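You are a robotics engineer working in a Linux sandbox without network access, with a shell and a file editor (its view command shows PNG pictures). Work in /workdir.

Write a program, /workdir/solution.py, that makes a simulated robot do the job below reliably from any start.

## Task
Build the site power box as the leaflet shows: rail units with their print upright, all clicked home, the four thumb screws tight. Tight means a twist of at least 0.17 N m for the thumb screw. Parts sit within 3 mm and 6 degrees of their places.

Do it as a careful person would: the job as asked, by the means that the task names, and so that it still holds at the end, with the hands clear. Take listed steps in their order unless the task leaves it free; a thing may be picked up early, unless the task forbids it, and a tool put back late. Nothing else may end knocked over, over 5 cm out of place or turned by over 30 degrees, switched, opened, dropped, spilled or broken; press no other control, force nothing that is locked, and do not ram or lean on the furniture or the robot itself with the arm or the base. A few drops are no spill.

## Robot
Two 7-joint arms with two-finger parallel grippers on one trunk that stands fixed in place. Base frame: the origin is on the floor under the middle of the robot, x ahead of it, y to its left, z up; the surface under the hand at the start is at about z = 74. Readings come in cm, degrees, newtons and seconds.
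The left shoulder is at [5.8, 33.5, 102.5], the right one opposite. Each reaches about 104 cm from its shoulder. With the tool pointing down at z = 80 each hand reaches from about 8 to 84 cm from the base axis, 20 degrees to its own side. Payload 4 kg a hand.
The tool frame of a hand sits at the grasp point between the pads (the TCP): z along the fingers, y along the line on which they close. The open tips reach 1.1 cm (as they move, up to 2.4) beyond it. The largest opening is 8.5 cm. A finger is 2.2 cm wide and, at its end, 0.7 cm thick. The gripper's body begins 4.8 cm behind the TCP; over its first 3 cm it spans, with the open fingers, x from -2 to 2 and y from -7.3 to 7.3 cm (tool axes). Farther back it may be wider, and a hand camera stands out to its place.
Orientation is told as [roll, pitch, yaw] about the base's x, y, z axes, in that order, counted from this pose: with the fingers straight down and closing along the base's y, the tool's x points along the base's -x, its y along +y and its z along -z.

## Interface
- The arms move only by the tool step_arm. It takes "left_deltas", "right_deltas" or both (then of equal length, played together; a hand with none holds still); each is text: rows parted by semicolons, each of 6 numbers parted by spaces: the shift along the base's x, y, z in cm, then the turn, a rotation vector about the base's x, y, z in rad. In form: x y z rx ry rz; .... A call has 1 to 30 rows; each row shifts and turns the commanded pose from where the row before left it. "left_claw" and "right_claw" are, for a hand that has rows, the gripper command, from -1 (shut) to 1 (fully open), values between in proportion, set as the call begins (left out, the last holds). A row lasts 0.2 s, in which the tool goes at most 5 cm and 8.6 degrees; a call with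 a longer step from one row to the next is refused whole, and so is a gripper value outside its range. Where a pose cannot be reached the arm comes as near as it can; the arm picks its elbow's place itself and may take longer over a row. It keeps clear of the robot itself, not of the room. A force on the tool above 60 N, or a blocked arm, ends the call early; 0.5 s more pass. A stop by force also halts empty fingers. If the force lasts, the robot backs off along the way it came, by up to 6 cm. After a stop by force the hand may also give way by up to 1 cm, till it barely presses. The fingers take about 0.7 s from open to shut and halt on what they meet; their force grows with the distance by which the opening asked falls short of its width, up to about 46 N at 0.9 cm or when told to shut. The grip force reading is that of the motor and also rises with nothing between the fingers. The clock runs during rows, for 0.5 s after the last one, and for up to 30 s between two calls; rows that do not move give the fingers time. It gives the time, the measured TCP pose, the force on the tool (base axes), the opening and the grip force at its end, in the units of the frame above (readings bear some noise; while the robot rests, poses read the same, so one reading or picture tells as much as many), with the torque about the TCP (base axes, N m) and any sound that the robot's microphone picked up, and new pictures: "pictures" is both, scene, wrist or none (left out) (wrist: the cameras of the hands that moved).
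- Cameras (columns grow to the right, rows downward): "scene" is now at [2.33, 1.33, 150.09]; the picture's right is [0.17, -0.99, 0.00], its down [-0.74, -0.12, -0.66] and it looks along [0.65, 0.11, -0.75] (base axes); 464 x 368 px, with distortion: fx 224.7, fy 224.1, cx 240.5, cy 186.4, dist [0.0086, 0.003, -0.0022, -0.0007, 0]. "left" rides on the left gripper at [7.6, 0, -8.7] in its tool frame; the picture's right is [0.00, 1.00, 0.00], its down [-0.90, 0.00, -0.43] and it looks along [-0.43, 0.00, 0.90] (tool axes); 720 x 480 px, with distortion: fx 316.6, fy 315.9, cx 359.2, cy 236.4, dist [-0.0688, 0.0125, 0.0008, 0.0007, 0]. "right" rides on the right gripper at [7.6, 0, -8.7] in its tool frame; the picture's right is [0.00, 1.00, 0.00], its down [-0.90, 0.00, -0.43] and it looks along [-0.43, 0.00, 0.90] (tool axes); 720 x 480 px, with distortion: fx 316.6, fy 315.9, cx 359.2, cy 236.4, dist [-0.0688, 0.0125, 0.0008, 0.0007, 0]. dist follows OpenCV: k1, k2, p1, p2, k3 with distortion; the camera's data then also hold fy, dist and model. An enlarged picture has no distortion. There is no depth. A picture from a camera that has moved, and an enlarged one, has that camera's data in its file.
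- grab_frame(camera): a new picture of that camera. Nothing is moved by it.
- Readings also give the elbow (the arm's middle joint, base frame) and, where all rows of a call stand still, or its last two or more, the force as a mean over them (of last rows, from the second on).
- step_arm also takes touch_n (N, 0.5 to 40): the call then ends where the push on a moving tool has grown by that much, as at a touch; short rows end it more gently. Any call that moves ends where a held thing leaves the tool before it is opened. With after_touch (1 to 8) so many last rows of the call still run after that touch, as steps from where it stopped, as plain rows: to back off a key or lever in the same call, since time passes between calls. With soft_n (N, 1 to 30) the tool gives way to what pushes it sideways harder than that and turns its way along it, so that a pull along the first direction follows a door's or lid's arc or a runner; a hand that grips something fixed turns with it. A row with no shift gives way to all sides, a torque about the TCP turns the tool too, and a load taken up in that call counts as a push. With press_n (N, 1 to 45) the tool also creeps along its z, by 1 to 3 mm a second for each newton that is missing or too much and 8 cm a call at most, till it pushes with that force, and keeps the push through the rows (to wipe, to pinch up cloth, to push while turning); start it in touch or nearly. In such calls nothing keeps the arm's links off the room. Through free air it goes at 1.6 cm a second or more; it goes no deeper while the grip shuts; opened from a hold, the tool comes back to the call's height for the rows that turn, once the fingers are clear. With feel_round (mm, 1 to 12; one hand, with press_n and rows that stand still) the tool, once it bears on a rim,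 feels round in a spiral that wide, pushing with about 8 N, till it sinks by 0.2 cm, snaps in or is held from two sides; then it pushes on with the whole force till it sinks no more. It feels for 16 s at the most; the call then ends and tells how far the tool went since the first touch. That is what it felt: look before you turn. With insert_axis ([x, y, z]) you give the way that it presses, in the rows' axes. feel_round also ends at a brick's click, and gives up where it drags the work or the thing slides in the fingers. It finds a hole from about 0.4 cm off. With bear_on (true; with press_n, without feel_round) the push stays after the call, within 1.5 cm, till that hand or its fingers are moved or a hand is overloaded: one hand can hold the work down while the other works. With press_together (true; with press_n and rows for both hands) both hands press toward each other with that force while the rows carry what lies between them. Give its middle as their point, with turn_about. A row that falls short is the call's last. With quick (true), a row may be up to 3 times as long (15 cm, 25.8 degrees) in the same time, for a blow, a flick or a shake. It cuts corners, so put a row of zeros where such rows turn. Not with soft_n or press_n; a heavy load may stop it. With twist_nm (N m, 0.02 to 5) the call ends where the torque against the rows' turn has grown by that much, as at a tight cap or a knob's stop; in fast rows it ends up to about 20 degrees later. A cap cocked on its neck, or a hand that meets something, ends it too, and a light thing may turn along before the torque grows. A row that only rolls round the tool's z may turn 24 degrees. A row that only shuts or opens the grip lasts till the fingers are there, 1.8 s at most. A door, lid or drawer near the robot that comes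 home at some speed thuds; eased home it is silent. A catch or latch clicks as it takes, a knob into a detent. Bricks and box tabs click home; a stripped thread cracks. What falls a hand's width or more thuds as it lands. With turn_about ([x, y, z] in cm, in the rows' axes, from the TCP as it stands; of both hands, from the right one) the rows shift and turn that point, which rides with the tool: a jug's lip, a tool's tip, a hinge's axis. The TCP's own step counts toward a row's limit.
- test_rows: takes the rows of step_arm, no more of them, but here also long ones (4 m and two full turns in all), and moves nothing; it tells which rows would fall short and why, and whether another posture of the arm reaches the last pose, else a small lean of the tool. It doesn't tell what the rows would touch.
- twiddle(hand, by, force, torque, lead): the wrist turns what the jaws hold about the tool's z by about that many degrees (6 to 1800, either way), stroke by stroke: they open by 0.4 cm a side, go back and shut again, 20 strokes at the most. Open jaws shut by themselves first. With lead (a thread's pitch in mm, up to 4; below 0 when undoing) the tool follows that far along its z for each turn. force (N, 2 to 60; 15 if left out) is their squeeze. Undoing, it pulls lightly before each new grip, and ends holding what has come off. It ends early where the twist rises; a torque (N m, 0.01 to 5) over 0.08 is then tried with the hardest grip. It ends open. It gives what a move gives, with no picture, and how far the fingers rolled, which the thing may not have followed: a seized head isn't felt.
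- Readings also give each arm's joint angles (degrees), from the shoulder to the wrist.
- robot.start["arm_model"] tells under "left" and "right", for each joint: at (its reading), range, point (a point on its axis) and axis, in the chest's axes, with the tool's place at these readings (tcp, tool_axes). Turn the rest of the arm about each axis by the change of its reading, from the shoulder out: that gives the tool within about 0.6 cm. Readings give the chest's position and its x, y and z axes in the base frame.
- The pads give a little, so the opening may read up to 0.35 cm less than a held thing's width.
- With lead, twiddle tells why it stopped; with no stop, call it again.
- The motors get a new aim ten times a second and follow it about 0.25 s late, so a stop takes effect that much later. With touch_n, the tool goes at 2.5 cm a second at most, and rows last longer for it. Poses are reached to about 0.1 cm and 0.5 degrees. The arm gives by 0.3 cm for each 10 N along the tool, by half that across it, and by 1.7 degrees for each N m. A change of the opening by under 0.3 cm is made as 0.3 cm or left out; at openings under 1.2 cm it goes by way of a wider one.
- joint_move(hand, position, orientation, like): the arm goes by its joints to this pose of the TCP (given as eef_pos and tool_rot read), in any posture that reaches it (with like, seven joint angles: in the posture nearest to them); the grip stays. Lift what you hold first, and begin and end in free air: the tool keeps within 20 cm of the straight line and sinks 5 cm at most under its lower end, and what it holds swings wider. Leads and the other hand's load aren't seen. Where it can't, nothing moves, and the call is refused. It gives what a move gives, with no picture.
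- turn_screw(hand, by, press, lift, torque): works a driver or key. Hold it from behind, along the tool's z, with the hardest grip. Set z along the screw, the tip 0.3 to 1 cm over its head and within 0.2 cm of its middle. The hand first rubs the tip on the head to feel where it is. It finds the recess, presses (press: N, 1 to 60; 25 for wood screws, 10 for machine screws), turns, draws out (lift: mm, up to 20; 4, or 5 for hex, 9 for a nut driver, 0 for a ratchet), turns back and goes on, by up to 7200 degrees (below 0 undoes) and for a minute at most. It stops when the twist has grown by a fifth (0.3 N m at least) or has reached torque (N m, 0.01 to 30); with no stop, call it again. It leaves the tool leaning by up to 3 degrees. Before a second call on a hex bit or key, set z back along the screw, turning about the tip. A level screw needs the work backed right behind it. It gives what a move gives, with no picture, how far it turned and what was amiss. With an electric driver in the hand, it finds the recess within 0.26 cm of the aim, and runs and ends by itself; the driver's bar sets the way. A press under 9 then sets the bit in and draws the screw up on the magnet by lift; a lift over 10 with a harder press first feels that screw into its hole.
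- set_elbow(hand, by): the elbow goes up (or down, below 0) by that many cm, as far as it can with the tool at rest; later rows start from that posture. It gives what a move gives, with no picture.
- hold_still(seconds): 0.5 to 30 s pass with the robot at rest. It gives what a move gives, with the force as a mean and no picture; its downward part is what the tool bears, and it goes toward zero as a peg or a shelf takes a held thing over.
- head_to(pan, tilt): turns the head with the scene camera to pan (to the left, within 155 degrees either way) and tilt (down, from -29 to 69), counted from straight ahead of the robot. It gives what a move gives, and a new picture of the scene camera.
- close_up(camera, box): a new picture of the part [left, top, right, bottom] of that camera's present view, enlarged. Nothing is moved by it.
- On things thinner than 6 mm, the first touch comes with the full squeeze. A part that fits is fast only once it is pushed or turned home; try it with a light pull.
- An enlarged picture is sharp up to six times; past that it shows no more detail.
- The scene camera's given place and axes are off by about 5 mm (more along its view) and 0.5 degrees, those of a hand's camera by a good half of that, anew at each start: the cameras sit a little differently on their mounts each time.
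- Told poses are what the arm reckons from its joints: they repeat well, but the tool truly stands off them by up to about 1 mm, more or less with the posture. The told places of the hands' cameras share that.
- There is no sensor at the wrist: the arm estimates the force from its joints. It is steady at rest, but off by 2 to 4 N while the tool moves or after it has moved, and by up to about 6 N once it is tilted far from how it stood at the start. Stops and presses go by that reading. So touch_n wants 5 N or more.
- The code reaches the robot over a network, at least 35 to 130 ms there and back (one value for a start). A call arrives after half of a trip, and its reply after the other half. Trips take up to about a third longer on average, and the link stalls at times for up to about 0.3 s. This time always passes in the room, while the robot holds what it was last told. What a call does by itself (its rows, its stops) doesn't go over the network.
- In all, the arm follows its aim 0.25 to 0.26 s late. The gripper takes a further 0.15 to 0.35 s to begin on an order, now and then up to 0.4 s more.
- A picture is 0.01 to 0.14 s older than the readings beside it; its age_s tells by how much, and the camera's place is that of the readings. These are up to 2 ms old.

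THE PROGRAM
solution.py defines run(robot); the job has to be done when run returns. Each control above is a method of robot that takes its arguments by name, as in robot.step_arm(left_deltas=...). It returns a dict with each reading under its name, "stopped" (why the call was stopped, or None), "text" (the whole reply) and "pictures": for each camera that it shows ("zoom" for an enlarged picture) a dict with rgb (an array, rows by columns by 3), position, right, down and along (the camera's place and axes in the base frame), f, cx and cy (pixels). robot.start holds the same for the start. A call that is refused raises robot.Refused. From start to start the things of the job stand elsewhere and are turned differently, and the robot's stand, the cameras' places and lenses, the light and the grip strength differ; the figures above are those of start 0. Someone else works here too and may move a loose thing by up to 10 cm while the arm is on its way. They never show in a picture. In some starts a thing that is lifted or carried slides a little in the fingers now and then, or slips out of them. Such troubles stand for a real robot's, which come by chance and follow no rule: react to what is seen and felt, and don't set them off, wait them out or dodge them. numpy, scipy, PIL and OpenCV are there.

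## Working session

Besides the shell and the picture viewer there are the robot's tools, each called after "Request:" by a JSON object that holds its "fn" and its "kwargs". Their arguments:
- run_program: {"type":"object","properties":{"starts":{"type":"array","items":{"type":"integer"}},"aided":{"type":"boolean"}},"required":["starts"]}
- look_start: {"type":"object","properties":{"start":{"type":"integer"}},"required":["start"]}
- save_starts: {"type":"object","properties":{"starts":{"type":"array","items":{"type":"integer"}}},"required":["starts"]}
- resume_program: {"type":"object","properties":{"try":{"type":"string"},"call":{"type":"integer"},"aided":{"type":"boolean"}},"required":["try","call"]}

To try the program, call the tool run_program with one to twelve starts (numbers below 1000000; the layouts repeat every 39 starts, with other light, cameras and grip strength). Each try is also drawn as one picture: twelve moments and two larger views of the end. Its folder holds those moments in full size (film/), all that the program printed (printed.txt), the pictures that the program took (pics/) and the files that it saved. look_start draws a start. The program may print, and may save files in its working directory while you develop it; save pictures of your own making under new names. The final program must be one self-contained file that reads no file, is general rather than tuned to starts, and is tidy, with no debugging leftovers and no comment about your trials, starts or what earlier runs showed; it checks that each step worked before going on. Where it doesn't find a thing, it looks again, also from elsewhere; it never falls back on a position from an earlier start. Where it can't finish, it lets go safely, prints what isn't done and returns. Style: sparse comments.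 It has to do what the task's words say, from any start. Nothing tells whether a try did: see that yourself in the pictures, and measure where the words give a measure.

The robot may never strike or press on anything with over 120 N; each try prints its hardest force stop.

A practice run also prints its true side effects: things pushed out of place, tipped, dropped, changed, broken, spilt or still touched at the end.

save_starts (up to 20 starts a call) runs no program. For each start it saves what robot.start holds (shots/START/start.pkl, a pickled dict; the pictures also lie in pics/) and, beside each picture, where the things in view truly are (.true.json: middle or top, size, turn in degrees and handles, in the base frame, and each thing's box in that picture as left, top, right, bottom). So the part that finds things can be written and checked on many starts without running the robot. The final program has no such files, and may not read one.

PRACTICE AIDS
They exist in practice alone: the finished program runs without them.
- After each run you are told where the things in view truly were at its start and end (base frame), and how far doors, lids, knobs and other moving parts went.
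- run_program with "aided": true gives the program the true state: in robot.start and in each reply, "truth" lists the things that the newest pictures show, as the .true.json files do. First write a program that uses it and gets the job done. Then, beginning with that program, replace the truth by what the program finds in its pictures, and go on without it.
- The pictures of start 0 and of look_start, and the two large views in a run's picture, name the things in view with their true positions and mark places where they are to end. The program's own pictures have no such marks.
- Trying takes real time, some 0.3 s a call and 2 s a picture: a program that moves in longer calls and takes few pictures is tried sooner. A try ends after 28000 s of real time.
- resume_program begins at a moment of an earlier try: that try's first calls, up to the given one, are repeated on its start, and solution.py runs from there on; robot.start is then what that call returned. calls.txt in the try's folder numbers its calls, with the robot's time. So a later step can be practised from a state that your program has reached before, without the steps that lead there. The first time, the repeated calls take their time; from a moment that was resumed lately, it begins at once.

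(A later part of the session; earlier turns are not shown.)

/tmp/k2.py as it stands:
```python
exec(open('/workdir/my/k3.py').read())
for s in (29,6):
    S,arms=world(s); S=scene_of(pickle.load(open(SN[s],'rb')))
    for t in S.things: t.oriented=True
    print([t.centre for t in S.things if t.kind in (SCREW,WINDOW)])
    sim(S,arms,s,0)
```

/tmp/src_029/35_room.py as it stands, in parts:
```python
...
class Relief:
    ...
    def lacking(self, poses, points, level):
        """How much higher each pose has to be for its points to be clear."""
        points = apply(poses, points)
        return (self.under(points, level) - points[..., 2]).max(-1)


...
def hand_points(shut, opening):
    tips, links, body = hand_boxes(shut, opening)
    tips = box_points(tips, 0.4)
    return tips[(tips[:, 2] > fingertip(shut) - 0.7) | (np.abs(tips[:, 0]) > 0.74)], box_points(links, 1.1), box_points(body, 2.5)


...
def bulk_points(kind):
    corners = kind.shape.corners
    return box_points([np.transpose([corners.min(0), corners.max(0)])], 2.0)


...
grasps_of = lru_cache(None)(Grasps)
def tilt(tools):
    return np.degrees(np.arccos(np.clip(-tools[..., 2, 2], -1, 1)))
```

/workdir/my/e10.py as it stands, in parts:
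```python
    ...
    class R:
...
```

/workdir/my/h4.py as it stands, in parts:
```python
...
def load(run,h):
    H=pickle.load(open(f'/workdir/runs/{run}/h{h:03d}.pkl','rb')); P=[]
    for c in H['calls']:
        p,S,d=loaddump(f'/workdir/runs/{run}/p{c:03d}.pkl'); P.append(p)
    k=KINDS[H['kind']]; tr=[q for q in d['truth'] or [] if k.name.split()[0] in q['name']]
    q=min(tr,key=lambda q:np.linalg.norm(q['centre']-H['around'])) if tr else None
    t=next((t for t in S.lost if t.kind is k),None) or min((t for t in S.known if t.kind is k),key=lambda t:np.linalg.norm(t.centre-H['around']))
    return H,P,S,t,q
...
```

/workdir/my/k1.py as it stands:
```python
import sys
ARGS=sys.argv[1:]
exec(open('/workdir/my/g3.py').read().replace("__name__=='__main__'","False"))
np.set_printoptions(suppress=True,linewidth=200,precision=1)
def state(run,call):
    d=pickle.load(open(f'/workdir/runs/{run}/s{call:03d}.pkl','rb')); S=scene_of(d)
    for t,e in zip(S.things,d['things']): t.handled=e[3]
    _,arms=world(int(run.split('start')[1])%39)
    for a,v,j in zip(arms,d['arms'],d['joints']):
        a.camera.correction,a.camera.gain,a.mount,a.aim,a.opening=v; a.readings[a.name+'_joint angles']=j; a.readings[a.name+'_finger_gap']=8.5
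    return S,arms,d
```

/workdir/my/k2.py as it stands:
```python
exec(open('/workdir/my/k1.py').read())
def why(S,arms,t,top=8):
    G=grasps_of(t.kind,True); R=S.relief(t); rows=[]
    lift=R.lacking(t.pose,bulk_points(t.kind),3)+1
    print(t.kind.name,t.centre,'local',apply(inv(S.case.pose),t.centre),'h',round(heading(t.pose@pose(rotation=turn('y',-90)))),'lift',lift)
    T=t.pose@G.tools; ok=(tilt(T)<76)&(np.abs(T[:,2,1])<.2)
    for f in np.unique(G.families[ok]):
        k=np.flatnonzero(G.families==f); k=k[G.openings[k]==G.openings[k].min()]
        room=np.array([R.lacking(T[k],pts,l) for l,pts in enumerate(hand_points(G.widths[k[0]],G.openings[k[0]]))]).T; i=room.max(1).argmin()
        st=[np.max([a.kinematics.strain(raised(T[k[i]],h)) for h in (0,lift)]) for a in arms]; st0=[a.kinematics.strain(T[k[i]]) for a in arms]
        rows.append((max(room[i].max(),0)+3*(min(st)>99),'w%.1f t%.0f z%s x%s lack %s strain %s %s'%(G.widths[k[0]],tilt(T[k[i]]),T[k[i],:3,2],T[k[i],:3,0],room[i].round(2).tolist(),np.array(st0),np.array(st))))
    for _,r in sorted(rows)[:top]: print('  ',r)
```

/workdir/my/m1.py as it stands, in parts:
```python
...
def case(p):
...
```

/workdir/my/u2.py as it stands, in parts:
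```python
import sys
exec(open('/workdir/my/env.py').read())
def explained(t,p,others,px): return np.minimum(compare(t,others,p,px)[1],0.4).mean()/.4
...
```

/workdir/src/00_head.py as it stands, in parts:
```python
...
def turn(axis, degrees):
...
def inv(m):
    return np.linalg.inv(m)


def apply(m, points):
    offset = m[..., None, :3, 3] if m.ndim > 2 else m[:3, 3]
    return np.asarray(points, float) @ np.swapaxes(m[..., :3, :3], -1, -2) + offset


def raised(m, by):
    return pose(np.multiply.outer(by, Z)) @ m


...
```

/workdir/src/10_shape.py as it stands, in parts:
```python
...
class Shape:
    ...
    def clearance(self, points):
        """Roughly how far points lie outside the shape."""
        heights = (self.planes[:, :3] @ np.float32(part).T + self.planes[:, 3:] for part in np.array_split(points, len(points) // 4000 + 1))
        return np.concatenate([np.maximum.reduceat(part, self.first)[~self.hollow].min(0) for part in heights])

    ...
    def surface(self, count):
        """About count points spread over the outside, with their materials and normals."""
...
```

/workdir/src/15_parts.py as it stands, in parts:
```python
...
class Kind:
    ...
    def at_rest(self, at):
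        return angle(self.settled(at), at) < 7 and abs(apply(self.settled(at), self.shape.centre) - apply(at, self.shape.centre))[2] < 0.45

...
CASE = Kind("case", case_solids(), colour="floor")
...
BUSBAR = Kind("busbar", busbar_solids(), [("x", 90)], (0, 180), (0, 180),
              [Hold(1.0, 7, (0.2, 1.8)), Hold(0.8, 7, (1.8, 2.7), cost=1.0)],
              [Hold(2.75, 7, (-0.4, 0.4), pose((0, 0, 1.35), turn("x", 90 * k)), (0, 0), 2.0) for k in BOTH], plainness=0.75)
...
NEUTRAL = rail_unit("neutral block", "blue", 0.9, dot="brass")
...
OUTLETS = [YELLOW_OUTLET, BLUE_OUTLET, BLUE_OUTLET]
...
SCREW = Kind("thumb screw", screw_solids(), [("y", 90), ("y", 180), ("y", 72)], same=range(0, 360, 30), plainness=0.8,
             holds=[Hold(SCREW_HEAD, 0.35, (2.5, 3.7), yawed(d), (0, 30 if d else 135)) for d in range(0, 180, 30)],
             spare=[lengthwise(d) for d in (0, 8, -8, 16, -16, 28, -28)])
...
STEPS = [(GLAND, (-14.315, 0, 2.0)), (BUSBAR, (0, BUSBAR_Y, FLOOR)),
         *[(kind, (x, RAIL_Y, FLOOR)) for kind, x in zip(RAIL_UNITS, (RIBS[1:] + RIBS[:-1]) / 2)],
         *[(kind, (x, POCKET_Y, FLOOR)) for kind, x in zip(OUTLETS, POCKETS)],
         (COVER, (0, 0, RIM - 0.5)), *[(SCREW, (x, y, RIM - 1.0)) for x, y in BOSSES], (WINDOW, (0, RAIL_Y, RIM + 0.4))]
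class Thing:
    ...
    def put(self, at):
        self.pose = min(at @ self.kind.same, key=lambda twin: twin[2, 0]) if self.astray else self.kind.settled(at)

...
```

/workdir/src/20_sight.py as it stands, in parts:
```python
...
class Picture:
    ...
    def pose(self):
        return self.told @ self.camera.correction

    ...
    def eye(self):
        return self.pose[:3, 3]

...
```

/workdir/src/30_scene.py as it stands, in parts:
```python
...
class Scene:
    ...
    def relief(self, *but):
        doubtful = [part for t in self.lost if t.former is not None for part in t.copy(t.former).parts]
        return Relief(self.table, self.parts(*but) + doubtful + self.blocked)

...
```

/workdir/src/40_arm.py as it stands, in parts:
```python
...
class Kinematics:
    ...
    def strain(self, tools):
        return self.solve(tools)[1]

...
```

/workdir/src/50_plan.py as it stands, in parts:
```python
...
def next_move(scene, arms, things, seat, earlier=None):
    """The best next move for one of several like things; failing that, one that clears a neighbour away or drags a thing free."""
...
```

```bash
cd /workdir && cat > my/w1.py <<'EOF'
exec(open('/workdir/my/k2.py').read())
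def why2(S,arms,t,top=14):
    G=grasps_of(t.kind,True); R=S.relief(t); rows=[]
    lift=R.lacking(t.pose,bulk_points(t.kind),3)+1
    print(t.kind.name,t.centre,'local',apply(inv(S.case.pose),t.centre),'up in part',t.pose[2,:3].round(2).tolist(),'lift',lift)
    T=t.pose@G.tools; ok=(tilt(T)<76)
    for f in np.unique(G.families[ok]):
        k=np.flatnonzero(G.families==f); k=k[G.openings[k]==G.openings[k].min()]
        room=np.array([R.lacking(T[k],pts,l) for l,pts in enumerate(hand_points(G.widths[k[0]],G.openings[k[0]]))]).T; i=room.max(1).argmin()
        st=[np.max([a.kinematics.strain(raised(T[k[i]],h)) for h in (0,lift)]) for a in arms]
        rows.append((max(room[i].max(),0)+3*(min(st)>99),'w%.1f t%.0f slant %.2f z%s lack %s strain %s'%(G.widths[k[0]],tilt(T[k[i]]),T[k[i],2,1],T[k[i],:3,2],room[i].round(2).tolist(),np.array(st))))
    for _,r in sorted(rows)[:top]: print('  ',r)
if __name__=='__main__':
  for run,c,kind in (('041_start453',76,BUSBAR),('042_start452',74,NEUTRAL)):
    S,arms,d=state(run,c); t=next(t for t in S.known if t.kind is kind); why2(S,arms,t)
EOF
python my/w1.py; cat src/40_arm.py
```

```text
busbar [52.9 -0.3 76.3] local [ 0.2 -2.2  2.3] up in part [-0.06, 0.73, 0.68] lift 4.357594904957693
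   w0.8 t47 slant -0.73 z[ 0.7 -0.2 -0.7] lack [-0.81, 2.29, -2.47] strain [3.3 0.1]
   w0.8 t47 slant 0.73 z[ 0.7 -0.2 -0.7] lack [-0.81, 2.29, -2.35] strain [3.3 0.1]
   w0.8 t48 slant -0.73 z[ 0.7 -0.3 -0.7] lack [-0.65, 2.34, -1.94] strain [4.9 0.2]
   w0.8 t48 slant 0.73 z[ 0.7 -0.3 -0.7] lack [-0.65, 2.34, -1.42] strain [4.9 0.2]
   w0.8 t47 slant -0.73 z[ 0.7 -0.  -0.7] lack [-0.8, 2.49, -2.83] strain [1.7 0.5]
   w0.8 t47 slant 0.73 z[ 0.7 -0.  -0.7] lack [-0.8, 2.49, -2.85] strain [1.7 0.5]
   w0.8 t48 slant -0.73 z[ 0.7  0.1 -0.7] lack [-1.28, 2.59, -2.18] strain [0.6 1.1]
   w0.8 t48 slant 0.73 z[ 0.7  0.1 -0.7] lack [-1.28, 2.59, -2.83] strain [0.6 1.1]
   w0.8 t52 slant -0.73 z[ 0.6 -0.5 -0.6] lack [-0.26, 2.7, -0.51] strain [6.6 1.1]
   w0.8 t52 slant 0.73 z[ 0.6 -0.5 -0.6] lack [-0.26, 2.7, 0.76] strain [6.6 0.8]
   w0.8 t49 slant -0.73 z[ 0.6 -0.4 -0.7] lack [-0.57, 2.71, -1.3] strain [6.9 0.5]
   w0.8 t49 slant 0.73 z[ 0.6 -0.4 -0.7] lack [-0.57, 2.71, -0.4] strain [6.9 0.5]
   w0.8 t50 slant -0.73 z[ 0.7  0.2 -0.6] lack [-1.29, 2.75, -1.17] strain [0.2 2.1]
   w0.8 t50 slant 0.73 z[ 0.7  0.2 -0.6] lack [-1.29, 2.75, -2.2] strain [0.2 2.1]
neutral block [66.7  3.3 76.9] local [ 8.4 -4.2  2.9] up in part [0.99, 0.11, 0.0] lift 7.109290044427638
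   w4.5 t30 slant -0.11 z[ 0.1 -0.5 -0.9] lack [0.73, 0.63, -5.39] strain [ 0. inf]
   w4.5 t30 slant 0.11 z[ 0.1 -0.5 -0.9] lack [0.73, 0.63, -1.52] strain [ 0. inf]
   w4.5 t7 slant -0.11 z[ 0.1  0.  -1. ] lack [0.74, -0.52, -6.76] strain [0.  0.8]
   w4.5 t7 slant 0.11 z[ 0.1  0.  -1. ] lack [0.74, -0.52, -8.32] strain [0.  0.8]
   w4.5 t38 slant -0.11 z[ 0.1 -0.6 -0.8] lack [0.06, 0.78, -4.35] strain [ 0. inf]
   w4.5 t38 slant 0.11 z[ 0.1 -0.6 -0.8] lack [0.06, 0.78, -0.0] strain [ 0. inf]
   w4.5 t10 slant -0.11 z[ 0.1 -0.1 -1. ] lack [0.84, -0.28, -7.68] strain [0.  4.2]
   w4.5 t10 slant 0.11 z[ 0.1 -0.1 -1. ] lack [0.84, -0.28, -7.77] strain [0.  4.2]
   w4.4 t29 slant -0.00 z[ 0.5  0.  -0.9] lack [0.92, -0.63, -3.84] strain [0. 0.]
   w4.4 t29 slant 0.00 z[ 0.5  0.  -0.9] lack [0.92, -0.63, -3.75] strain [0. 0.]
   w4.5 t23 slant -0.11 z[ 0.1 -0.4 -0.9] lack [0.93, 0.22, -6.61] strain [ 0. inf]
   w4.5 t23 slant 0.11 z[ 0.1 -0.4 -0.9] lack [0.93, 0.22, -3.26] strain [ 0. inf]
   w4.5 t16 slant -0.11 z[ 0.1 -0.2 -1. ] lack [1.1, 0.16, -7.31] strain [ 0. inf]
   w4.5 t16 slant 0.11 z[ 0.1 -0.2 -1. ] lack [1.1, 0.16, -4.6] strain [ 0. inf]


# ---------------------------------------------------------------- arms

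class Kinematics:
    UPPER, FORE = 42.08, 31.43
    SWIVELS = np.arange(-45.0, 61.0, 15.0)

    def __init__(self, start, hand):
        model = start["arm_model"][hand]
        points = np.array(model["point"]) + start["chest position"]
        self.side = 1 if hand == "left" else -1
        self.signs = np.array([-self.side, 1, self.side, 1, self.side, 1, self.side])
        self.shoulder = np.r_[points[0, :2], points[1, 2]]
        self.hand = np.linalg.norm(np.subtract(model["tcp"], model["point"][5]))
        self.limits = np.array(model["range"])
        self.flange = np.eye(3)
        self.flange = self.chain(model["at"])[0][:3, :3].T @ np.array(model["tool_axes"]).T

    def chain(self, joints):
        """Tool pose, and each joint's axis and place."""
        frame, place, axes, places = np.eye(3), self.shoulder, [], []
        for k, length in enumerate((0, 0, self.UPPER, 0, self.FORE, 0, self.hand)):
            axes.append(self.signs[k] * frame[:, 1 if k % 2 else 2])
            places.append(place)
            frame = frame @ turn("y" if k % 2 else "z", self.signs[k] * joints[k])
            place = place + length * frame[:, 2]
        return pose(place, frame @ self.flange), np.array(axes), np.array(places)

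    def margin(self, joints):
        return np.minimum(joints - self.limits[:, 0], self.limits[:, 1] - joints)

    def solve(self, tools):
        """The best elbow-up posture for each tool pose, and its strain (inf when out of reach)."""
        wrist = backed(tools, self.hand)[..., None, :3, 3]
        length = np.linalg.norm(wrist - self.shoulder, axis=-1, keepdims=True)
        out = (wrist - self.shoulder) / length
        along = (self.UPPER ** 2 - self.FORE ** 2 + length ** 2) / (2 * length)
        aside, swivel = unit(np.cross(Z, out)), np.radians(self.SWIVELS)[:, None]
        bend = np.cos(swivel) * np.cross(out, aside) + self.side * np.sin(swivel) * aside
        elbow = along * out + np.sqrt(np.maximum(self.UPPER ** 2 - along ** 2, 0)) * bend

        def polar(v):
            return np.degrees(np.arctan2(v[..., 1], v[..., 0])), np.degrees(np.arccos(np.clip(unit(v)[..., 2], -1, 1)))

        j1, j2 = polar(elbow)
        behind = np.sum(elbow[..., :2] * out[..., :2], -1) < 0
        j1, j2 = np.where(behind, j1 - 180 * np.sign(j1), j1), np.where(behind, -j2, j2)
        frame = turn("z", j1) @ turn("y", j2)
        j3, j4 = polar(np.einsum("...ji,...j->...i", frame, length * out - elbow))
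        rest = np.swapaxes(frame @ turn("z", j3) @ turn("y", j4), -1, -2) @ tools[..., None, :3, :3] @ self.flange.T
        j5, j6 = polar(rest[..., 2])
        j7 = np.degrees(np.arctan2(rest[..., 2, 1], -rest[..., 2, 0]))
        joints = np.stack([j1, j2, j3, j4, j5, j6, j7], -1) * self.signs
        margin = self.margin(joints)[..., [0, 1, 2, 4, 5, 6]].min(-1)
        slack, outward = self.UPPER + self.FORE - length[..., 0], wrist[..., 1] * self.side
        strain = (((self.SWIVELS - 7) / 35) ** 2 + (np.maximum(30 - margin, 0) / 12) ** 2 + (np.maximum(30 - j6, 0) / 12) ** 2
                  + (np.maximum(np.abs(j5) - j6 - 20, 0) / 40) ** 2
                  + (np.maximum(5 - slack, 0) / 2) ** 2 + (np.maximum(j4 - 115, 0) / 12) ** 2 + (np.minimum(outward + 8, 0) / 12) ** 2)
        in_the_way = (wrist[..., 0] < 24) & (outward < 45) | (wrist[..., 0] < 12) | (outward < -27)
        strain[(margin < 6) | (slack < 0.8) | (j4 > 136) | (j6 < 10) | in_the_way] = np.inf
        best = strain.argmin(-1)[..., None]
        return np.take_along_axis(joints, best[..., None], -2)[..., 0, :], np.take_along_axis(strain, best, -1)[..., 0]

    def strain(self, tools):
        return self.solve(tools)[1]

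    def follow(self, joints, path):
        """The posture after following a path with the least joint motion, or None if a joint runs out."""
        joints = np.array(joints, float)
        for goal in path:
            for _ in range(3):
                tool, axes, places = self.chain(joints)
                jacobian = np.r_[np.cross(axes, tool[:3, 3] - places).T / 100, axes.T]
                error = np.r_[(goal[:3, 3] - tool[:3, 3]) / 100, rotvec(goal[:3, :3] @ tool[:3, :3].T)]
                joints += np.degrees(jacobian.T @ np.linalg.solve(jacobian @ jacobian.T + 1e-5 * np.eye(6), error))
            if self.margin(joints).min() < 2 or np.linalg.norm(error) > 0.005:
                return None
        return joints


def glide(a, b, step=4.8, extra_turns=0, pivot=0.0):
    """Poses from a to b. The point pivot cm behind the tool goes straight; the roll may go the long way round."""
    a, b = backed(a, pivot), backed(b, pivot)
    swing = rotvec(aligning(a[:3, 2], b[:3, 2]))
    roll = heading((spin(swing) @ a[:3, :3]).T @ b[:3, :3]) + 360 * extra_turns
    n = int(np.ceil(max(distance(a, b), np.hypot(np.degrees(np.linalg.norm(swing)), roll) * 4.8 / 8.3, 1e-3) / step))
    t = np.arange(1, n + 1)[:, None] / n
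    return list(backed(pose(a[:3, 3] + t * (b[:3, 3] - a[:3, 3]), spin(t * swing) @ a[:3, :3] @ turn("z", t[:, 0] * roll)), -pivot))


def arch(path, lacking):
    """The lowest arch over a path that gives each pose the height it lacks, in steps as long as a row allows."""
    path = np.array(path)
    heights = path[:, 2, 3] + np.maximum(lacking, 0)
    along = np.arange(len(path))
    points = np.r_[np.c_[along, heights], [[0, 0], [along[-1], 0]]]
    knots = np.sort([k for k in ConvexHull(points).vertices if k < len(path)])
    path[:, 2, 3] = np.interp(along, knots, heights[knots])
    dense = [path[0]] + [at for a, b in zip(path, path[1:]) for at in glide(a, b, 1.0)]
    kept = dense[:1]
    for at, following in zip(dense[1:], dense[2:]):
        if distance(kept[-1], following) > 4.9 or angle(kept[-1], following) > 8.4:
            kept.append(at)
    return kept + dense[-1:]


class Arm:
    def __init__(self, robot, name, readings):
        self.robot, self.name, self.readings = robot, name, readings
        self.kinematics, self.camera = Kinematics(robot.start, name), Camera()
        self.aim, self.trail, self.opening = self.tool, self.tool, WIDEST
        self.mount = inv(self.tool) @ camera_pose(robot.start["pictures"][name])
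        self.held = self.hold = self.grasp = None
        self.clicked = False

    def reading(self, key):
        return np.array(self.readings[f"{self.name}_{key}"], float)

    @property
    def tool(self):
        return pose(self.reading("eef_pos"), Rotation.from_euler("xyz", self.reading("tool_rot"), degrees=True).as_matrix() @ DOWN)

    @property
    def gap(self):
        return float(self.reading("finger_gap"))

    @property
    def emptied(self):
        return self.held is not None and self.gap < self.grasp.width - 0.5

    @property
    def bulk(self):
        """Points all over the hand and what it holds."""
        points = box_points(sum(hand_boxes(min(self.gap, self.opening), max(self.gap, self.opening)), []), 2.5)
        return np.vstack([points, apply(self.hold, bulk_points(self.held.kind))]) if self.held else points

    def call(self, control, **arguments):
        try:
            reply = getattr(self.robot, control)(**arguments)
        except self.robot.Refused as refusal:
            raise Failed(f"{control} was refused: {refusal}") from refusal
        self.readings.update(reply)
        self.clicked |= any("heard" in line and "snap" in line for line in reply["text"].splitlines())
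        return reply

    def run(self, path, opening=None, **options):
        """Plays tool poses as rows and returns the last reply."""
        if opening is not None:
            self.opening = opening
            options[f"{self.name}_claw"] = float(np.clip(2 * opening / WIDEST - 1, -1, 1))
        for first in range(0, len(path), 30):
            steps = list(itertools.pairwise([self.aim] + path[first:first + 30]))
            rows = [np.r_[b[:3, 3] - a[:3, 3], rotvec(b[:3, :3] @ a[:3, :3].T)] for a, b in steps]
            text = ";".join(" ".join(f"{v:.5f}" for v in row) for row in rows)
            reply = self.call("step_arm", **{f"{self.name}_deltas": text}, **options)
            self.trail, self.aim = self.aim, steps[-1][1]
            if reply["stopped"]:
                way = np.array([at for a, b in steps for at in [a] + glide(a, b, 0.05)])
                self.aim = way[np.argmin(distance(way, self.tool) + angle(way, self.tool) / 10)]
                break
        return reply

    def line(self, goal, step=4.8, **options):
        return self.run(glide(self.aim, goal, step), **options)

    def grip(self, opening):
        return self.run([self.aim], opening=opening)

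    def swing(self, goal):
        joints = self.kinematics.solve(goal)[0]
        euler = Rotation.from_matrix(goal[:3, :3] @ DOWN).as_euler("xyz", degrees=True)
        self.call("joint_move", hand=self.name, position=goal[:3, 3].tolist(), orientation=euler.tolist(), like=joints.round(1).tolist())
        self.aim = goal

    def picture(self, box, shadow=0.25):
        reply = self.call("close_up", camera=self.name, box=list(box))
        return Picture(reply["pictures"]["zoom"], self.camera, self.tool, self.gap, shadow)

    def lower(self, goal, force, near, step=2.0):
        """Goes toward goal until the hand is near it or is stopped twice at one place."""
        stop = None
        while self.line(goal, step, touch_n=force)["stopped"] and not self.emptied and distance(self.tool, goal) > near:
            if stop is not None and distance(stop, self.tool) < 0.3:
                break
            stop = self.tool
        return distance(self.tool, goal) <= near and not self.emptied

    def over(self, line, relief):
        """The rows' poses for a line of poses, lifted where the relief is in the way."""
        path = arch(line, relief.lacking(np.array(line), self.bulk, 3))
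        return (glide(line[0], path[0], 3.0) if distance(line[0], path[0]) > 0.1 else []) + path[1:]

    def route(self, start, joints, goal, relief, then):
        """The shortest path over the relief to a pose above goal from which the arm can go on, best without folding the wrist over."""
        paths = [self.over([start] + glide(start, goal, 1.5, extra_turns, self.kinematics.hand), relief) for extra_turns in (0, 1, -1)]
        folding = None
        for path in sorted(paths, key=len):
            reached = self.kinematics.follow(joints, path + [goal, *then])
            if reached is not None and self.comfortable(reached):
                if reached[5] > 0:
                    return path
                folding = folding or path
        return folding

    def within_reach(self, *tools):
        """The first of the poses that can be reached, drawn toward the shoulder as far as need be."""
        inward = unit((self.kinematics.shoulder - tools[0][:3, 3]) * (1, 1, 0))
        tools = np.concatenate([pose(np.outer([0, 1.5, 3, 4.5], inward)) @ tool for tool in tools])
        return tools[np.argmax(np.isfinite(self.kinematics.strain(tools)))]

    def comfortable(self, joints):
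        elbow_up = self.kinematics.chain(joints)[2][3, 2] > self.kinematics.shoulder[2] + 2
        mirrored = joints[1] < -30 or joints[5] < -45
        return self.kinematics.margin(joints).min() > 4 and elbow_up and abs(joints[2]) < 125 and (self.held is not None or not mirrored)

    def travel(self, goal, relief, then=(), opening=None):
        """Goes to goal, or as far above it as the relief asks."""
        self.opening = self.opening if opening is None else opening
        for remedy in (None, self.detour, self.unwind):
            if remedy:
                remedy(goal, relief, then)
            path = self.route(self.aim, self.reading("joint angles"), goal, relief, then)
            if path is not None:
                self.free(path + path[-1:], opening)
                self.aim = self.tool
                if distance(self.aim, path[-1]) < 1 and angle(self.aim, path[-1]) < 3:
                    return
        raise Failed(f"the {self.name} arm finds no way")

    def free(self, path, opening=None):
        """Plays a path on which nothing should be met or lost."""
        stopped = self.run(path, opening)["stopped"]
        if stopped or self.emptied:
            raise Failed(f"the {self.name} arm was interrupted: {stopped}")

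    def hubs(self, like, relief, height=101):
        """Easy poses that are turned much like the given one, the best first."""
        level = pose((0, 0, 0), aligning(like[:3, 2], -Z) @ like[:3, :3])
        turns = np.concatenate([yawed([0, -20, 20]) @ level, pose(rotation=like[None, :3, :3])])
        places = grid([42, 50, 58], self.kinematics.side * np.array([5, 20, 35, 50]), [height])
        hubs = (pose(places)[:, None] @ turns).reshape(-1, 4, 4)
        costs = self.kinematics.strain(hubs) + distance(hubs, like) / 20 + angle(hubs, like) / 40
        costs += relief.brink(hubs) / 4 if self.held else hubs[:, 0, 3] / 8
        return hubs[np.argsort(costs)[:np.isfinite(costs).sum()]]

    def springboards(self, goal, relief, then, height=101):
        """Hubs from which goal can be reached in their best posture, each with its path."""
        paths = ((hub, self.route(hub, self.kinematics.solve(hub)[0], goal, relief, then)) for hub in self.hubs(goal, relief, height)[:16])
        return list(itertools.islice(((hub, path) for hub, path in paths if path), 7))

    def detour(self, goal, relief, then):
        """Goes to a low hub from which goal can be reached, if there is one."""
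        for hub, onward in self.springboards(goal, relief, then, 88):
            if path := self.route(self.aim, self.reading("joint angles"), hub, relief, [*onward, goal, *then]):
                return self.free(path + path[-1:])

    def unwind(self, goal, relief, then):
        """Takes a fresh posture, high above the table, from which goal can be reached."""
        fresh = self.springboards(goal, relief, then)
        if not fresh:
            raise Failed(f"the {self.name} arm finds no way")
        inward = pose((42, self.kinematics.side * np.clip(self.aim[1, 3] * self.kinematics.side, 15, 50), 101), self.aim[:3, :3])
        joints = self.reading("joint angles")
        paths = (self.route(self.aim, joints, hub, relief, ()) for hub in [*self.hubs(self.aim, relief)[:6], inward])
        self.free(next(filter(None, paths), None) or glide(self.aim, raised(self.aim, max(0, 101 - self.aim[2, 3]))))
        for hub, _ in fresh:
            with suppress(Failed):
                return self.swing(hub)
```

```bash
cd /workdir; which gcc cc clang g++; cat src/10_shape.py | sed -n 1,140p; cat my/u6.py my/u5.py my/inj2.py
```

```text
# ---------------------------------------------------------------- shapes

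def span(v):
    return (-v, v) if np.isscalar(v) else sorted(v)


def block(material, x, y, z, top=0.0, bottom=0.0):
    """A box with bevelled top or bottom edges; a single number means minus to plus."""
    (x0, x1), (y0, y1) = span(x), span(y)
    levels = [(z[0], bottom), (z[0] + bottom, 0), (z[1] - top, 0), (z[1], top)]
    return material, np.array([(a, b, h) for h, k in levels for a in (x0 + k, x1 - k) for b in (y0 + k, y1 - k)])


def drum(material, profile, x=0.0, y=0.0, sides=24):
    """A turned solid from (height, radius) pairs."""
    a = np.arange(sides) * 2 * np.pi / sides
    return material, np.array([(x + r * c, y + r * s, h) for h, r in profile for c, s in zip(np.cos(a), np.sin(a))])


def disc(material, radius, height, x=0.0, y=0.0):
    return drum(material, [(height - 0.05, radius), (height + 0.01, radius)], x, y, sides=12)


def slab(material, x, y, profile):
    """A plate with rounded corners of the given (height, radius) profile."""
    radius = max(r for _, r in profile)
    return material, np.vstack([drum(material, profile, a, b, 12)[1] for a in span(x - radius) for b in span(y - radius)])


def moved(solid, by):
    return solid[0], apply(by, solid[1])


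class Shape:
    """A union of convex solids; those without a material are holes."""

    def __init__(self, solids):
        self.solids, planes, owners, edges, faces = [], [], [], [], []
        for index, (_, points) in enumerate(solids):
            hull = ConvexHull(points)
            own, face = np.unique(hull.equations.round(5) + 0.0, axis=0, return_inverse=True)
            face = face.ravel()
            for i, k in zip(*np.nonzero(face[:, None] < face[hull.neighbors])):
                edges.append(points[np.delete(hull.simplices[i], k)])
                faces.append((len(planes) + face[i], len(planes) + face[hull.neighbors[i, k]]))
            planes += list(own)
            owners += [index] * len(own)
            self.solids.append(points[hull.vertices])
        self.planes, self.owner = np.array(planes, np.float32), np.array(owners)
        self.edges, self.faces = np.array(edges), np.array(faces)
        self.first = np.searchsorted(self.owner, np.arange(len(solids)))
        self.material = np.array([MATERIALS.index(m) if m else -1 for m, _ in solids])
        self.hollow = self.material < 0
        self.sharp = np.sum(self.planes[self.faces[:, 0], :3] * self.planes[self.faces[:, 1], :3], 1) < 0.8
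        points = np.vstack([p for m, p in solids if m])
        self.corners = points[ConvexHull(points).vertices]
        self.centre = (points.min(0) + points.max(0)) / 2
        self.radius = np.linalg.norm(points - self.centre, axis=1).max()

    def clearance(self, points):
        """Roughly how far points lie outside the shape."""
        heights = (self.planes[:, :3] @ np.float32(part).T + self.planes[:, 3:] for part in np.array_split(points, len(points) // 4000 + 1))
        return np.concatenate([np.maximum.reduceat(part, self.first)[~self.hollow].min(0) for part in heights])

    def cast(self, eye, targets):
        """Along rays from the eye: depth (1 at the target), material and surface normal."""
        height = -(self.planes[:, :3] @ eye.astype(np.float32) + self.planes[:, 3])
        slope = self.planes[:, :3] @ (targets - eye).T.astype(np.float32)
        slope[np.abs(slope) < 1e-9] = 1e-9
        t = height[:, None] / slope
        enter = np.maximum.reduceat(np.where(slope < 0, t, -1e9), self.first)
        leave = np.minimum.reduceat(np.where(slope > 0, t, 1e9), self.first)
        for h in np.flatnonzero(self.hollow):
            inside = (enter >= enter[h]) & (enter < leave[h]) & ~self.hollow[:, None]
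            enter = np.where(inside, leave[h], enter)
        enter = np.where((enter < leave) & (enter > 0) & ~self.hollow[:, None], enter, np.inf)
        solid, depth = enter.argmin(0), enter.min(0)
        sign = np.where(self.hollow[self.owner], -1, 1)[:, None]
        plane = ((t == depth) & (slope * sign < 0)).argmax(0)
        return depth, self.material[solid], (self.planes[:, :3] * sign)[plane]

    @lru_cache(64)
    def surface(self, count):
        """About count points spread over the outside, with their materials and normals."""
        random, found = np.random.default_rng(0), []
        for direction in Rotation.create_group("I").apply(unit(np.array([0.3, 0.1, 1]))):
            eye, targets = self.centre + 50 * self.radius * direction, self.centre + self.radius * random.uniform(-1, 1, (count, 3))
            depth, material, normal = self.cast(eye, targets)
            hit = np.isfinite(depth)
            found.append((eye + depth[hit, None] * (targets[hit] - eye), material[hit], normal[hit]))
        points, material, normal = map(np.concatenate, zip(*found))
        chosen = random.permutation(len(points))[:count]
        return np.float32(points[chosen]), material[chosen], np.float32(normal[chosen])

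    def outline(self, eye, spacing):
        """Points on the edges that may show from the eye, with their directions."""
        facing = (self.planes[:, :3] @ eye + self.planes[:, 3] > 0)[self.faces]
        hollow = self.hollow[self.owner[self.faces[:, 0]]]
        chosen = np.flatnonzero(np.where(hollow, self.sharp, (facing[:, 0] != facing[:, 1]) | (facing[:, 0] & self.sharp)))
        start, along = self.edges[chosen, 0], self.edges[chosen, 1] - self.edges[chosen, 0]
        counts = (np.linalg.norm(along, axis=1) / spacing + chosen * 0.618 % 1).astype(int)
        edge = np.repeat(np.arange(len(chosen)), counts)
        share = (np.arange(len(edge)) - np.repeat(counts.cumsum() - counts, counts) + 0.5) / counts[edge]
        return start[edge] + share[:, None] * along[edge], unit(along[edge])


def cast(parts, eye, targets):
    """What rays meet first among (shape, pose) pairs and the table: depth, material, normal, part index."""
    rays = targets - eye
    depth = (TABLE_Z - eye[2]) / np.minimum(rays[:, 2], -1e-6)
    material, owner, normal = np.zeros(len(rays), int), np.full(len(rays), -1), np.tile(Z, (len(rays), 1))
    for index, (shape, at) in enumerate(parts):
        near = np.flatnonzero(np.linalg.norm(np.cross(unit(rays), apply(at, shape.centre) - eye), axis=1) < shape.radius)
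        if len(near):
            d, m, n = shape.cast(apply(inv(at), eye), apply(inv(at), targets[near]))
            hit = d < depth[near]
            near = near[hit]
            depth[near], material[near], normal[near], owner[near] = d[hit], m[hit], n[hit] @ at[:3, :3].T, index
    return depth, material, normal, owner


import sys; K,N=map(int,sys.argv[1:3])
exec(open('/workdir/my/u5.py').read().replace("__name__=='__main__'","False").replace('2.9*d','2*d'))
def last_state(r,n):
    for f in sorted(glob.glob(r+'/s*.pkl')):
        if len(pickle.load(open(f,'rb'))['seated'])==n: return state(r.split('/')[-1],int(f[-7:-4]))
def scatter(S,t,rnd,rests):
    R=S.relief(t)
    while True:
        side=rnd.integers(4); gap=rnd.uniform(1.15,3)
        w=(rnd.uniform(-15,15),(9.2+gap)*(-1)**side,0) if side<2 else ((14.5+gap)*(-1)**side,rnd.uniform(-10,10),0)
        t.pose=pose(apply(S.case.pose,w)*(1,1,0),turn('z',rnd.uniform(0,360)))@rests[rnd.integers(len(rests))]
        if R.under(apply(t.pose,t.kind.shape.corners),0).max()<TABLE_Z+.2: return w
if __name__=='__main__':
  runs=[r for run in ('029','031','033','034','035') for r in sorted(glob.glob(f'/workdir/runs/{run}_start*'))]
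  for r in runs[K::N]:
    st=last_state(r,18)
    if not st: continue
    S,arms,d=st; t=next(t for t in S.things if t.kind is SCREW); seat=raised(pose(STEPS[18][1]),.6); rnd=np.random.default_rng(int(r.split('start')[1])); t0=time.time(); ok=0
    for k in range(6):
        w=scatter(S,t,rnd,SCREW.rests[[1,1,1,2]]); t.handled=1; t.astray=False; p=t.pose; o=chain(S,arms,t,seat)
        if 'seat' in o: ok+=1
        else: print('  ',r[14:],k,S.case.pose[:2,3],np.array(w)[:2],'z',(inv(S.case.pose)@p)[:3,2],o,flush=True)
    print(r[14:],ok,'%.0fs'%(time.time()-t0),flush=True)
import sys; sys.argv=sys.argv[:1]
exec(open('/workdir/my/k1.py').read())
def chain(S,arms,t,seat):
    o=''
    for _ in range(7):
        try: m=next_move(S,arms,[t],seat)
        except Failed as e: return o+'FAIL'
        if m.thing.upended:
            d=unit(m.goal[:3,3]-t.pose[:3,3]); t.pose=pose((t.centre+2.9*d)*(1,1,0),turn('z',np.degrees(np.arctan2(d[1],d[0]))+180))@SCREW.rests[1]; o+='topple%s '%d[:2]
        elif m.anchor is not None: return o+'seat(%.0f)'%m.cost
        else: o+='%s%s(%.0f) '%('via' if m.grasp.width else 'drag',m.goal[:2,3],m.cost); m.thing.pose=m.goal
        m.thing.handled+=1
    return o+'LOOP'
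if __name__=='__main__':
  S,arms,d=state('037_start394',37); t=next(t for t in S.known if t.kind is SCREW); seat=raised(pose(STEPS[18][1]),.6)
  for w in ((53.7,20.5),(76.8,27.4),(76.0,15),(54.8,12),(65,31),(65,-1.2),(85,10),(76,2),(76,30.5)):
    t.pose=pose((*w,0))@SCREW.rests[2]; t.handled=1; t0=time.time(); print(w,chain(S,arms,t,seat),'%.0fs'%(time.time()-t0),flush=True)
RNG, ARMED, KNOCKED, ODDS = np.random.default_rng(int(time.time() * 1000) % 100000), [False], [False], 0.25
_free, _take2 = Arm.free, Job.take
def take(self, move):
    _take2(self, move)
    kind = move.thing.kind
    ARMED[0] = RNG.random() < (1.0 if kind is BUSBAR and not KNOCKED[0] else 0.6 if kind in (COVER, WINDOW, GLAND) and move.thing.handled == 0 else ODDS)
    KNOCKED[0] |= kind is BUSBAR
Job.take = take
def free(self, path, opening=None):
    if ARMED[0] and self.held and len(path) > 3:
        ARMED[0] = False
        k = int(RNG.integers(1, len(path)))
        log("NOTE INJECT %d/%d" % (k, len(path)), self.held.kind.name[:5], path[k][:3, 3].round())
        self.run(path[:k]); self.run((path[k:] + path[-1:] * 4)[:4], opening=min(WIDEST, self.gap + 1.5))
        self.line(raised(self.aim, 6)); self.grip(0.0)
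        raise Failed("injected drop %d" % NCALL[0])
    return _free(self, path, opening)
Arm.free = freewhich: no gcc in (/usr/local/sbin:/usr/local/bin:/usr/sbin:/usr/bin:/sbin:/bin)
which: no cc in (/usr/local/sbin:/usr/local/bin:/usr/sbin:/usr/bin:/sbin:/bin)
which: no clang in (/usr/local/sbin:/usr/local/bin:/usr/sbin:/usr/bin:/sbin:/bin)
which: no g++ in (/usr/local/sbin:/usr/local/bin:/usr/sbin:/usr/bin:/sbin:/bin)
```

```bash
cd /workdir && cat > my/d1.py <<'EOF'
# own rigid-body drop simulator (case frame); saves rest poses per step to my/drops_K.pkl
exec(open('/workdir/my/env.py').read())
import sys
from scipy import ndimage
H=0.1; LO=np.array([-16,-11,-1.0]); DIM=(320,220,115)
def field(parts):
    occ=np.zeros(DIM,bool); occ[:,:,:10]=True
    for shape,at in parts:
        own=np.zeros(DIM,bool)
        for i,sol in enumerate(shape.solids):
            p=apply(at,sol); a=np.clip(((p.min(0)-LO)/H).astype(int)-1,0,DIM); b=np.clip(((p.max(0)-LO)/H).astype(int)+2,0,DIM)
            g=np.stack(np.meshgrid(*[LO[k]+H*(np.arange(a[k],b[k])+.5) for k in range(3)],indexing='ij'),-1).astype(np.float32)
            pl=shape.planes[shape.owner==i]@inv(at); ins=np.ones(g.shape[:3],bool)
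            for q in pl: ins&=g@q[:3].astype(np.float32)+q[3]<=0.005
            sl=tuple(slice(a[k],b[k]) for k in range(3))
            own[sl]=own[sl]&~ins if shape.hollow[i] else own[sl]|ins
        occ|=own
    d=np.where(occ,-(ndimage.distance_transform_edt(occ)-.5),ndimage.distance_transform_edt(~occ)-.5).astype(np.float32)*H
    n=np.stack(np.gradient(ndimage.gaussian_filter(d,.6)),-1); n/=np.linalg.norm(n,axis=-1,keepdims=True)+1e-9
    return d,n
def drop(kind,F,n,rnd,top):
    d,N=F; sh=kind.shape
    box=rnd.uniform(sh.corners.min(0),sh.corners.max(0),(20000,3)); box=box[sh.clearance(box)<0]; com=box.mean(0); r=box-com
    I=(r**2).sum(1).mean()*np.eye(3)-r.T@r/len(r); Ii=np.linalg.inv(I)
    e=sh.edges[sh.sharp] if kind not in OUTLETS+[SCREW] else sh.edges[:0]
    pts=np.vstack([sh.corners,sh.surface(700 if sh.radius>3 else 250)[0]]+[a+(b-a)*np.linspace(0,1,int(np.linalg.norm(b-a)/.3)+2)[:,None] for a,b in e])
    pts=np.float32(pts[np.unique(np.round(pts/.2),axis=0,return_index=True)[1]]-com)
    yaw=np.where(rnd.random(n)<.5,rnd.normal(0,20,n),rnd.uniform(0,360,n))
    R=Rotation.from_rotvec(rnd.normal(0,.3 if sh.radius<10 else .12,(n,3))).as_matrix()@turn('z',yaw)
    x=np.c_[rnd.uniform(-14,14,n),rnd.uniform(-9,9,n),np.zeros(n)]*(0.6 if sh.radius>7 else 1)
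    x[:,2]=top+.3-(R@pts.T)[:,2].min(1); v=np.c_[rnd.normal(0,10,(n,2)),-rnd.uniform(20,60,n)]; w=rnd.normal(0,2,(n,3))
    dt,om=2e-4,1000.; mu=rnd.uniform(.35,.8,n)
    for step in range(4000):
        if step%8==0:
            P=x[:,None]+pts@np.swapaxes(R,1,2); c=((P-LO)/H).astype(int); out=((c<0)|(c>=DIM)).any(-1); c=np.clip(c,0,np.subtract(DIM,1))
            b,k=np.nonzero(np.where(out,P[...,2],d[c[...,0],c[...,1],c[...,2]])<.3)
        a=np.zeros((n,3)); a[:,2]=-981; tq=np.zeros((n,3))
        if len(b):
            r=np.einsum('nij,nj->ni',R[b],pts[k]); p=x[b]+r; u=(p-LO)/H-.5; out=((u<0)|(u>np.subtract(DIM,1))).any(-1)
            dep=-np.where(out,p[:,2],ndimage.map_coordinates(d,u.T,order=1,mode='nearest')); m=dep>0
            bb,r,u,dep,out=b[m],r[m],u[m],dep[m],out[m]; c=np.clip(u.round().astype(int),0,np.subtract(DIM,1))
            nn=np.where(out[:,None],Z,N[c[:,0],c[:,1],c[:,2]]); cnt=np.bincount(bb,minlength=n)[bb]
            vp=v[bb]+np.cross(w[bb],r); vn=(vp*nn).sum(1); vt=vp-vn[:,None]*nn; sp=np.linalg.norm(vt,axis=1)+1e-9
            fn=np.maximum(om**2*dep-1.0*om*vn,0)/cnt; ft=np.minimum(mu[bb]*fn,1.2*om*sp/cnt)
            f=fn[:,None]*nn-(ft/sp)[:,None]*vt; t=np.cross(r,f)
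            for j in range(3): a[:,j]+=np.bincount(bb,f[:,j],n); tq[:,j]=np.bincount(bb,t[:,j],n)
        v+=a*dt; w+=np.einsum('nij,nj->ni',R@Ii@np.swapaxes(R,1,2),tq)*dt
        if step>2500: v*=.999; w*=.999
        x+=v*dt; R=Rotation.from_rotvec(w*dt).as_matrix()@R
    still=(np.linalg.norm(v,axis=1)<3)&(np.linalg.norm(w,axis=1)<1.2)
    return pose(x-R@com,R)[still]
if __name__=='__main__':
  for k in map(int,sys.argv[1:]):
    t0=time.time(); kind=STEPS[k][0]; parts=[(CASE.shape,np.eye(4))]+[(q.shape,pose(p)) for q,p in STEPS[:k]]
    top=max(apply(at,s.corners)[:,2].max() for s,at in parts)
    out=drop(kind,field(parts),60,np.random.default_rng(k),top); pickle.dump(out,open(f'/workdir/my/drops_{k}.pkl','wb'))
    c=apply(out,kind.shape.centre); ins=(np.abs(c[:,:2])<(14.5,9.2)).all(1)
    print(k,kind.name,len(out),'inside',ins.sum(),'z',np.percentile(c[ins,2],[0,25,50,75,100]).round(1),'%.0fs'%(time.time()-t0),flush=True)
EOF
export OMP_NUM_THREADS=1 OPENBLAS_NUM_THREADS=1; (python my/d1.py 0 1 2 3 4 5 6 15 > /tmp/d1a.txt 2>&1 & python my/d1.py 8 9 10 11 12 13 14 19 > /tmp/d1b.txt 2>&1; wait); cat /tmp/d1a.txt /tmp/d1b.txt
```

```text
Traceback (most recent call last):
  File "/workdir/my/d1.py", line 57, in <module>
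    c=apply(out,kind.shape.centre); ins=(np.abs(c[:,:2])<(14.5,9.2)).all(1)
                                         ^^^^^^^^^^^^^^^^^^^^^^^^^^
ValueError: operands could not be broadcast together with shapes (51,2,3) (2,) 
Traceback (most recent call last):
  File "/workdir/my/d1.py", line 57, in <module>
    c=apply(out,kind.shape.centre); ins=(np.abs(c[:,:2])<(14.5,9.2)).all(1)
                                         ^^^^^^^^^^^^^^^^^^^^^^^^^^
ValueError: operands could not be broadcast together with shapes (57,2,3) (2,) 
```

```bash
cd /workdir && sed -i 's/c=apply(out,kind.shape.centre);/c=apply(out,kind.shape.centre[None])[:,0];/' my/d1.py && export OMP_NUM_THREADS=1 OPENBLAS_NUM_THREADS=1; (python my/d1.py 0 1 2 3 4 5 6 15 > /tmp/d1a.txt 2>&1 & python my/d1.py 8 9 10 11 12 13 14 19 > /tmp/d1b.txt 2>&1; wait); cat /tmp/d1a.txt /tmp/d1b.txt
```

```text
0 cable gland 51 inside 51 z [2.3 2.5 2.6 2.9 3.3] 8s
1 busbar 58 inside 58 z [1.7 2.1 2.1 2.9 4.9] 8s
2 main switch 51 inside 51 z [3.2 4.  4.7 5.6 6.4] 8s
3 earth leakage trip 55 inside 50 z [3.4 4.1 4.6 5.1 7.1] 9s
4 surge arrester 59 inside 52 z [2.2 2.7 3.7 4.3 8. ] 10s
5 supply lamp 57 inside 52 z [2.2 3.  3.6 4.5 7.6] 9s
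6 circuit breaker 58 inside 48 z [2.5 3.4 4.  4.6 7.6] 9s
15 thumb screw 34 inside 26 z [6.6 6.6 6.9 7.7 7.9] 5s
8 circuit breaker 57 inside 48 z [2.4 3.1 4.  4.5 6. ] 11s
9 neutral block 54 inside 37 z [2.5 3.2 3.9 4.6 9.9] 11s
10 earth block 56 inside 41 z [ 2.5  2.5  3.9  4.5 10. ] 12s
11 yellow outlet 54 inside 32 z [3.4 3.9 4.2 4.8 9.4] 6s
12 blue outlet 56 inside 34 z [3.3 4.  4.5 5.  9.2] 7s
13 blue outlet 58 inside 28 z [3.6 4.2 5.3 8.2 9.3] 6s
14 cover 57 inside 52 z [ 8.4  9.2  9.5  9.8 10.1] 13s
19 window 58 inside 55 z [ 7.1  8.6  9.2  9.9 10.4] 8s
```

```bash
cd /workdir && cat > my/d2.py <<'EOF'
# planner on simulated drops: python my/d2.py first last steps...
import sys; A=list(map(int,sys.argv[1:])); sys.argv=sys.argv[:1]
exec(open('/workdir/my/k1.py').read())
RUNS=[r for run in ('029','031','033','034','035') for r in sorted(glob.glob(f'/workdir/runs/{run}_start*'))]
def index():
    f='/workdir/my/stateindex.pkl'
    if not os.path.exists(f):
        D={}
        for r in RUNS:
            for s in sorted(glob.glob(r+'/s*.pkl'),key=lambda s:int(s.split('/s')[-1][:-4])):
                d=pickle.load(open(s,'rb'))
                if all(t[1] is not None for t in d['things']): D.setdefault(len(d['seated']),{}).setdefault(r.split('/')[-1],d['call'])
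        pickle.dump(D,open(f,'wb'))
    return pickle.load(open(f,'rb'))
INDEX=index()
def case_of(k,i):
    runs=sorted(INDEX[k].items()); run,call=runs[(7*i+k)%len(runs)]; S,arms,d=state(run,call); kind=STEPS[k][0]
    t=next(t for t in S.things if t.kind is kind); at=pickle.load(open(f'/workdir/my/drops_{k}.pkl','rb'))
    if i>=len(at): return None
    t.astray=True; t.put(S.case.pose@at[i]); t.oriented=kind.unmarked; t.handled=0
    if np.any(np.abs(apply(at[i],kind.shape.centre)[:2])>(16.5,11.2)) and kind.at_rest(t.pose): return None
    return S,arms,t,raised(pose(STEPS[k][1]),.6*(kind is SCREW))
def label(m,t):
    return 'clear' if m.thing is not t else 'drag' if not m.grasp.width else 'pinch' if m.grasp.family<-1 else 'any' if m.place is None else 'via' if m.anchor is None else 'seat'
if __name__=='__main__' and A:
  for k in A[2:]:
    C=Counter(); t0=time.time(); bad={}
    for i in range(A[0],A[1]):
        if not (c:=case_of(k,i)): continue
        S,arms,t,seat=c
        try: o=label(next_move(S,arms,[t],seat),t)
        except Failed: o='FAIL'
        C[o]+=1
        if o in('FAIL','drag','clear'): bad.setdefault(o,[]).append(i)
    print(k,STEPS[k][0].name,dict(C),bad,'%.0fs'%(time.time()-t0),flush=True)
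EOF
export OMP_NUM_THREADS=1 OPENBLAS_NUM_THREADS=1; python my/d2.py; (timeout 560 python my/d2.py 0 24 0 1 2 3 4 6 15 > /tmp/a.txt 2>&1 & timeout 560 python my/d2.py 0 24 9 10 11 13 14 19 > /tmp/b.txt 2>&1; wait); cat /tmp/a.txt /tmp/b.txt
```

```text
0 cable gland {'drag': 3, 'via': 5, 'any': 12, 'seat': 3, 'FAIL': 1} {'drag': [0, 15, 20], 'FAIL': [12]} 35s
1 busbar {'any': 17, 'seat': 2, 'drag': 2, 'FAIL': 3} {'drag': [2, 14], 'FAIL': [3, 9, 21]} 20s
2 main switch {'via': 16, 'any': 7, 'drag': 1} {'drag': [17]} 38s
3 earth leakage trip {'via': 13, 'any': 9} {} 28s
4 surge arrester {'any': 17, 'via': 5} {} 21s
6 circuit breaker {'any': 8, 'via': 11, 'drag': 1} {'drag': [11]} 26s
15 thumb screw {'drag': 12, 'any': 6, 'seat': 6} {'drag': [0, 3, 5, 6, 7, 8, 10, 11, 14, 16, 17, 20]} 35s
9 neutral block {'any': 9, 'via': 6, 'FAIL': 1} {'FAIL': [11]} 25s
10 earth block {'via': 7, 'any': 10, 'FAIL': 2, 'drag': 1} {'FAIL': [12, 15], 'drag': [23]} 43s
11 yellow outlet {'any': 5, 'via': 11} {} 34s
13 blue outlet {'any': 8, 'via': 4} {} 31s
14 cover {'seat': 21, 'FAIL': 2, 'via': 1} {'FAIL': [2, 12]} 36s
19 window {'seat': 18, 'via': 2, 'FAIL': 3, 'drag': 1} {'FAIL': [4, 17, 21], 'drag': [8]} 51s
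```

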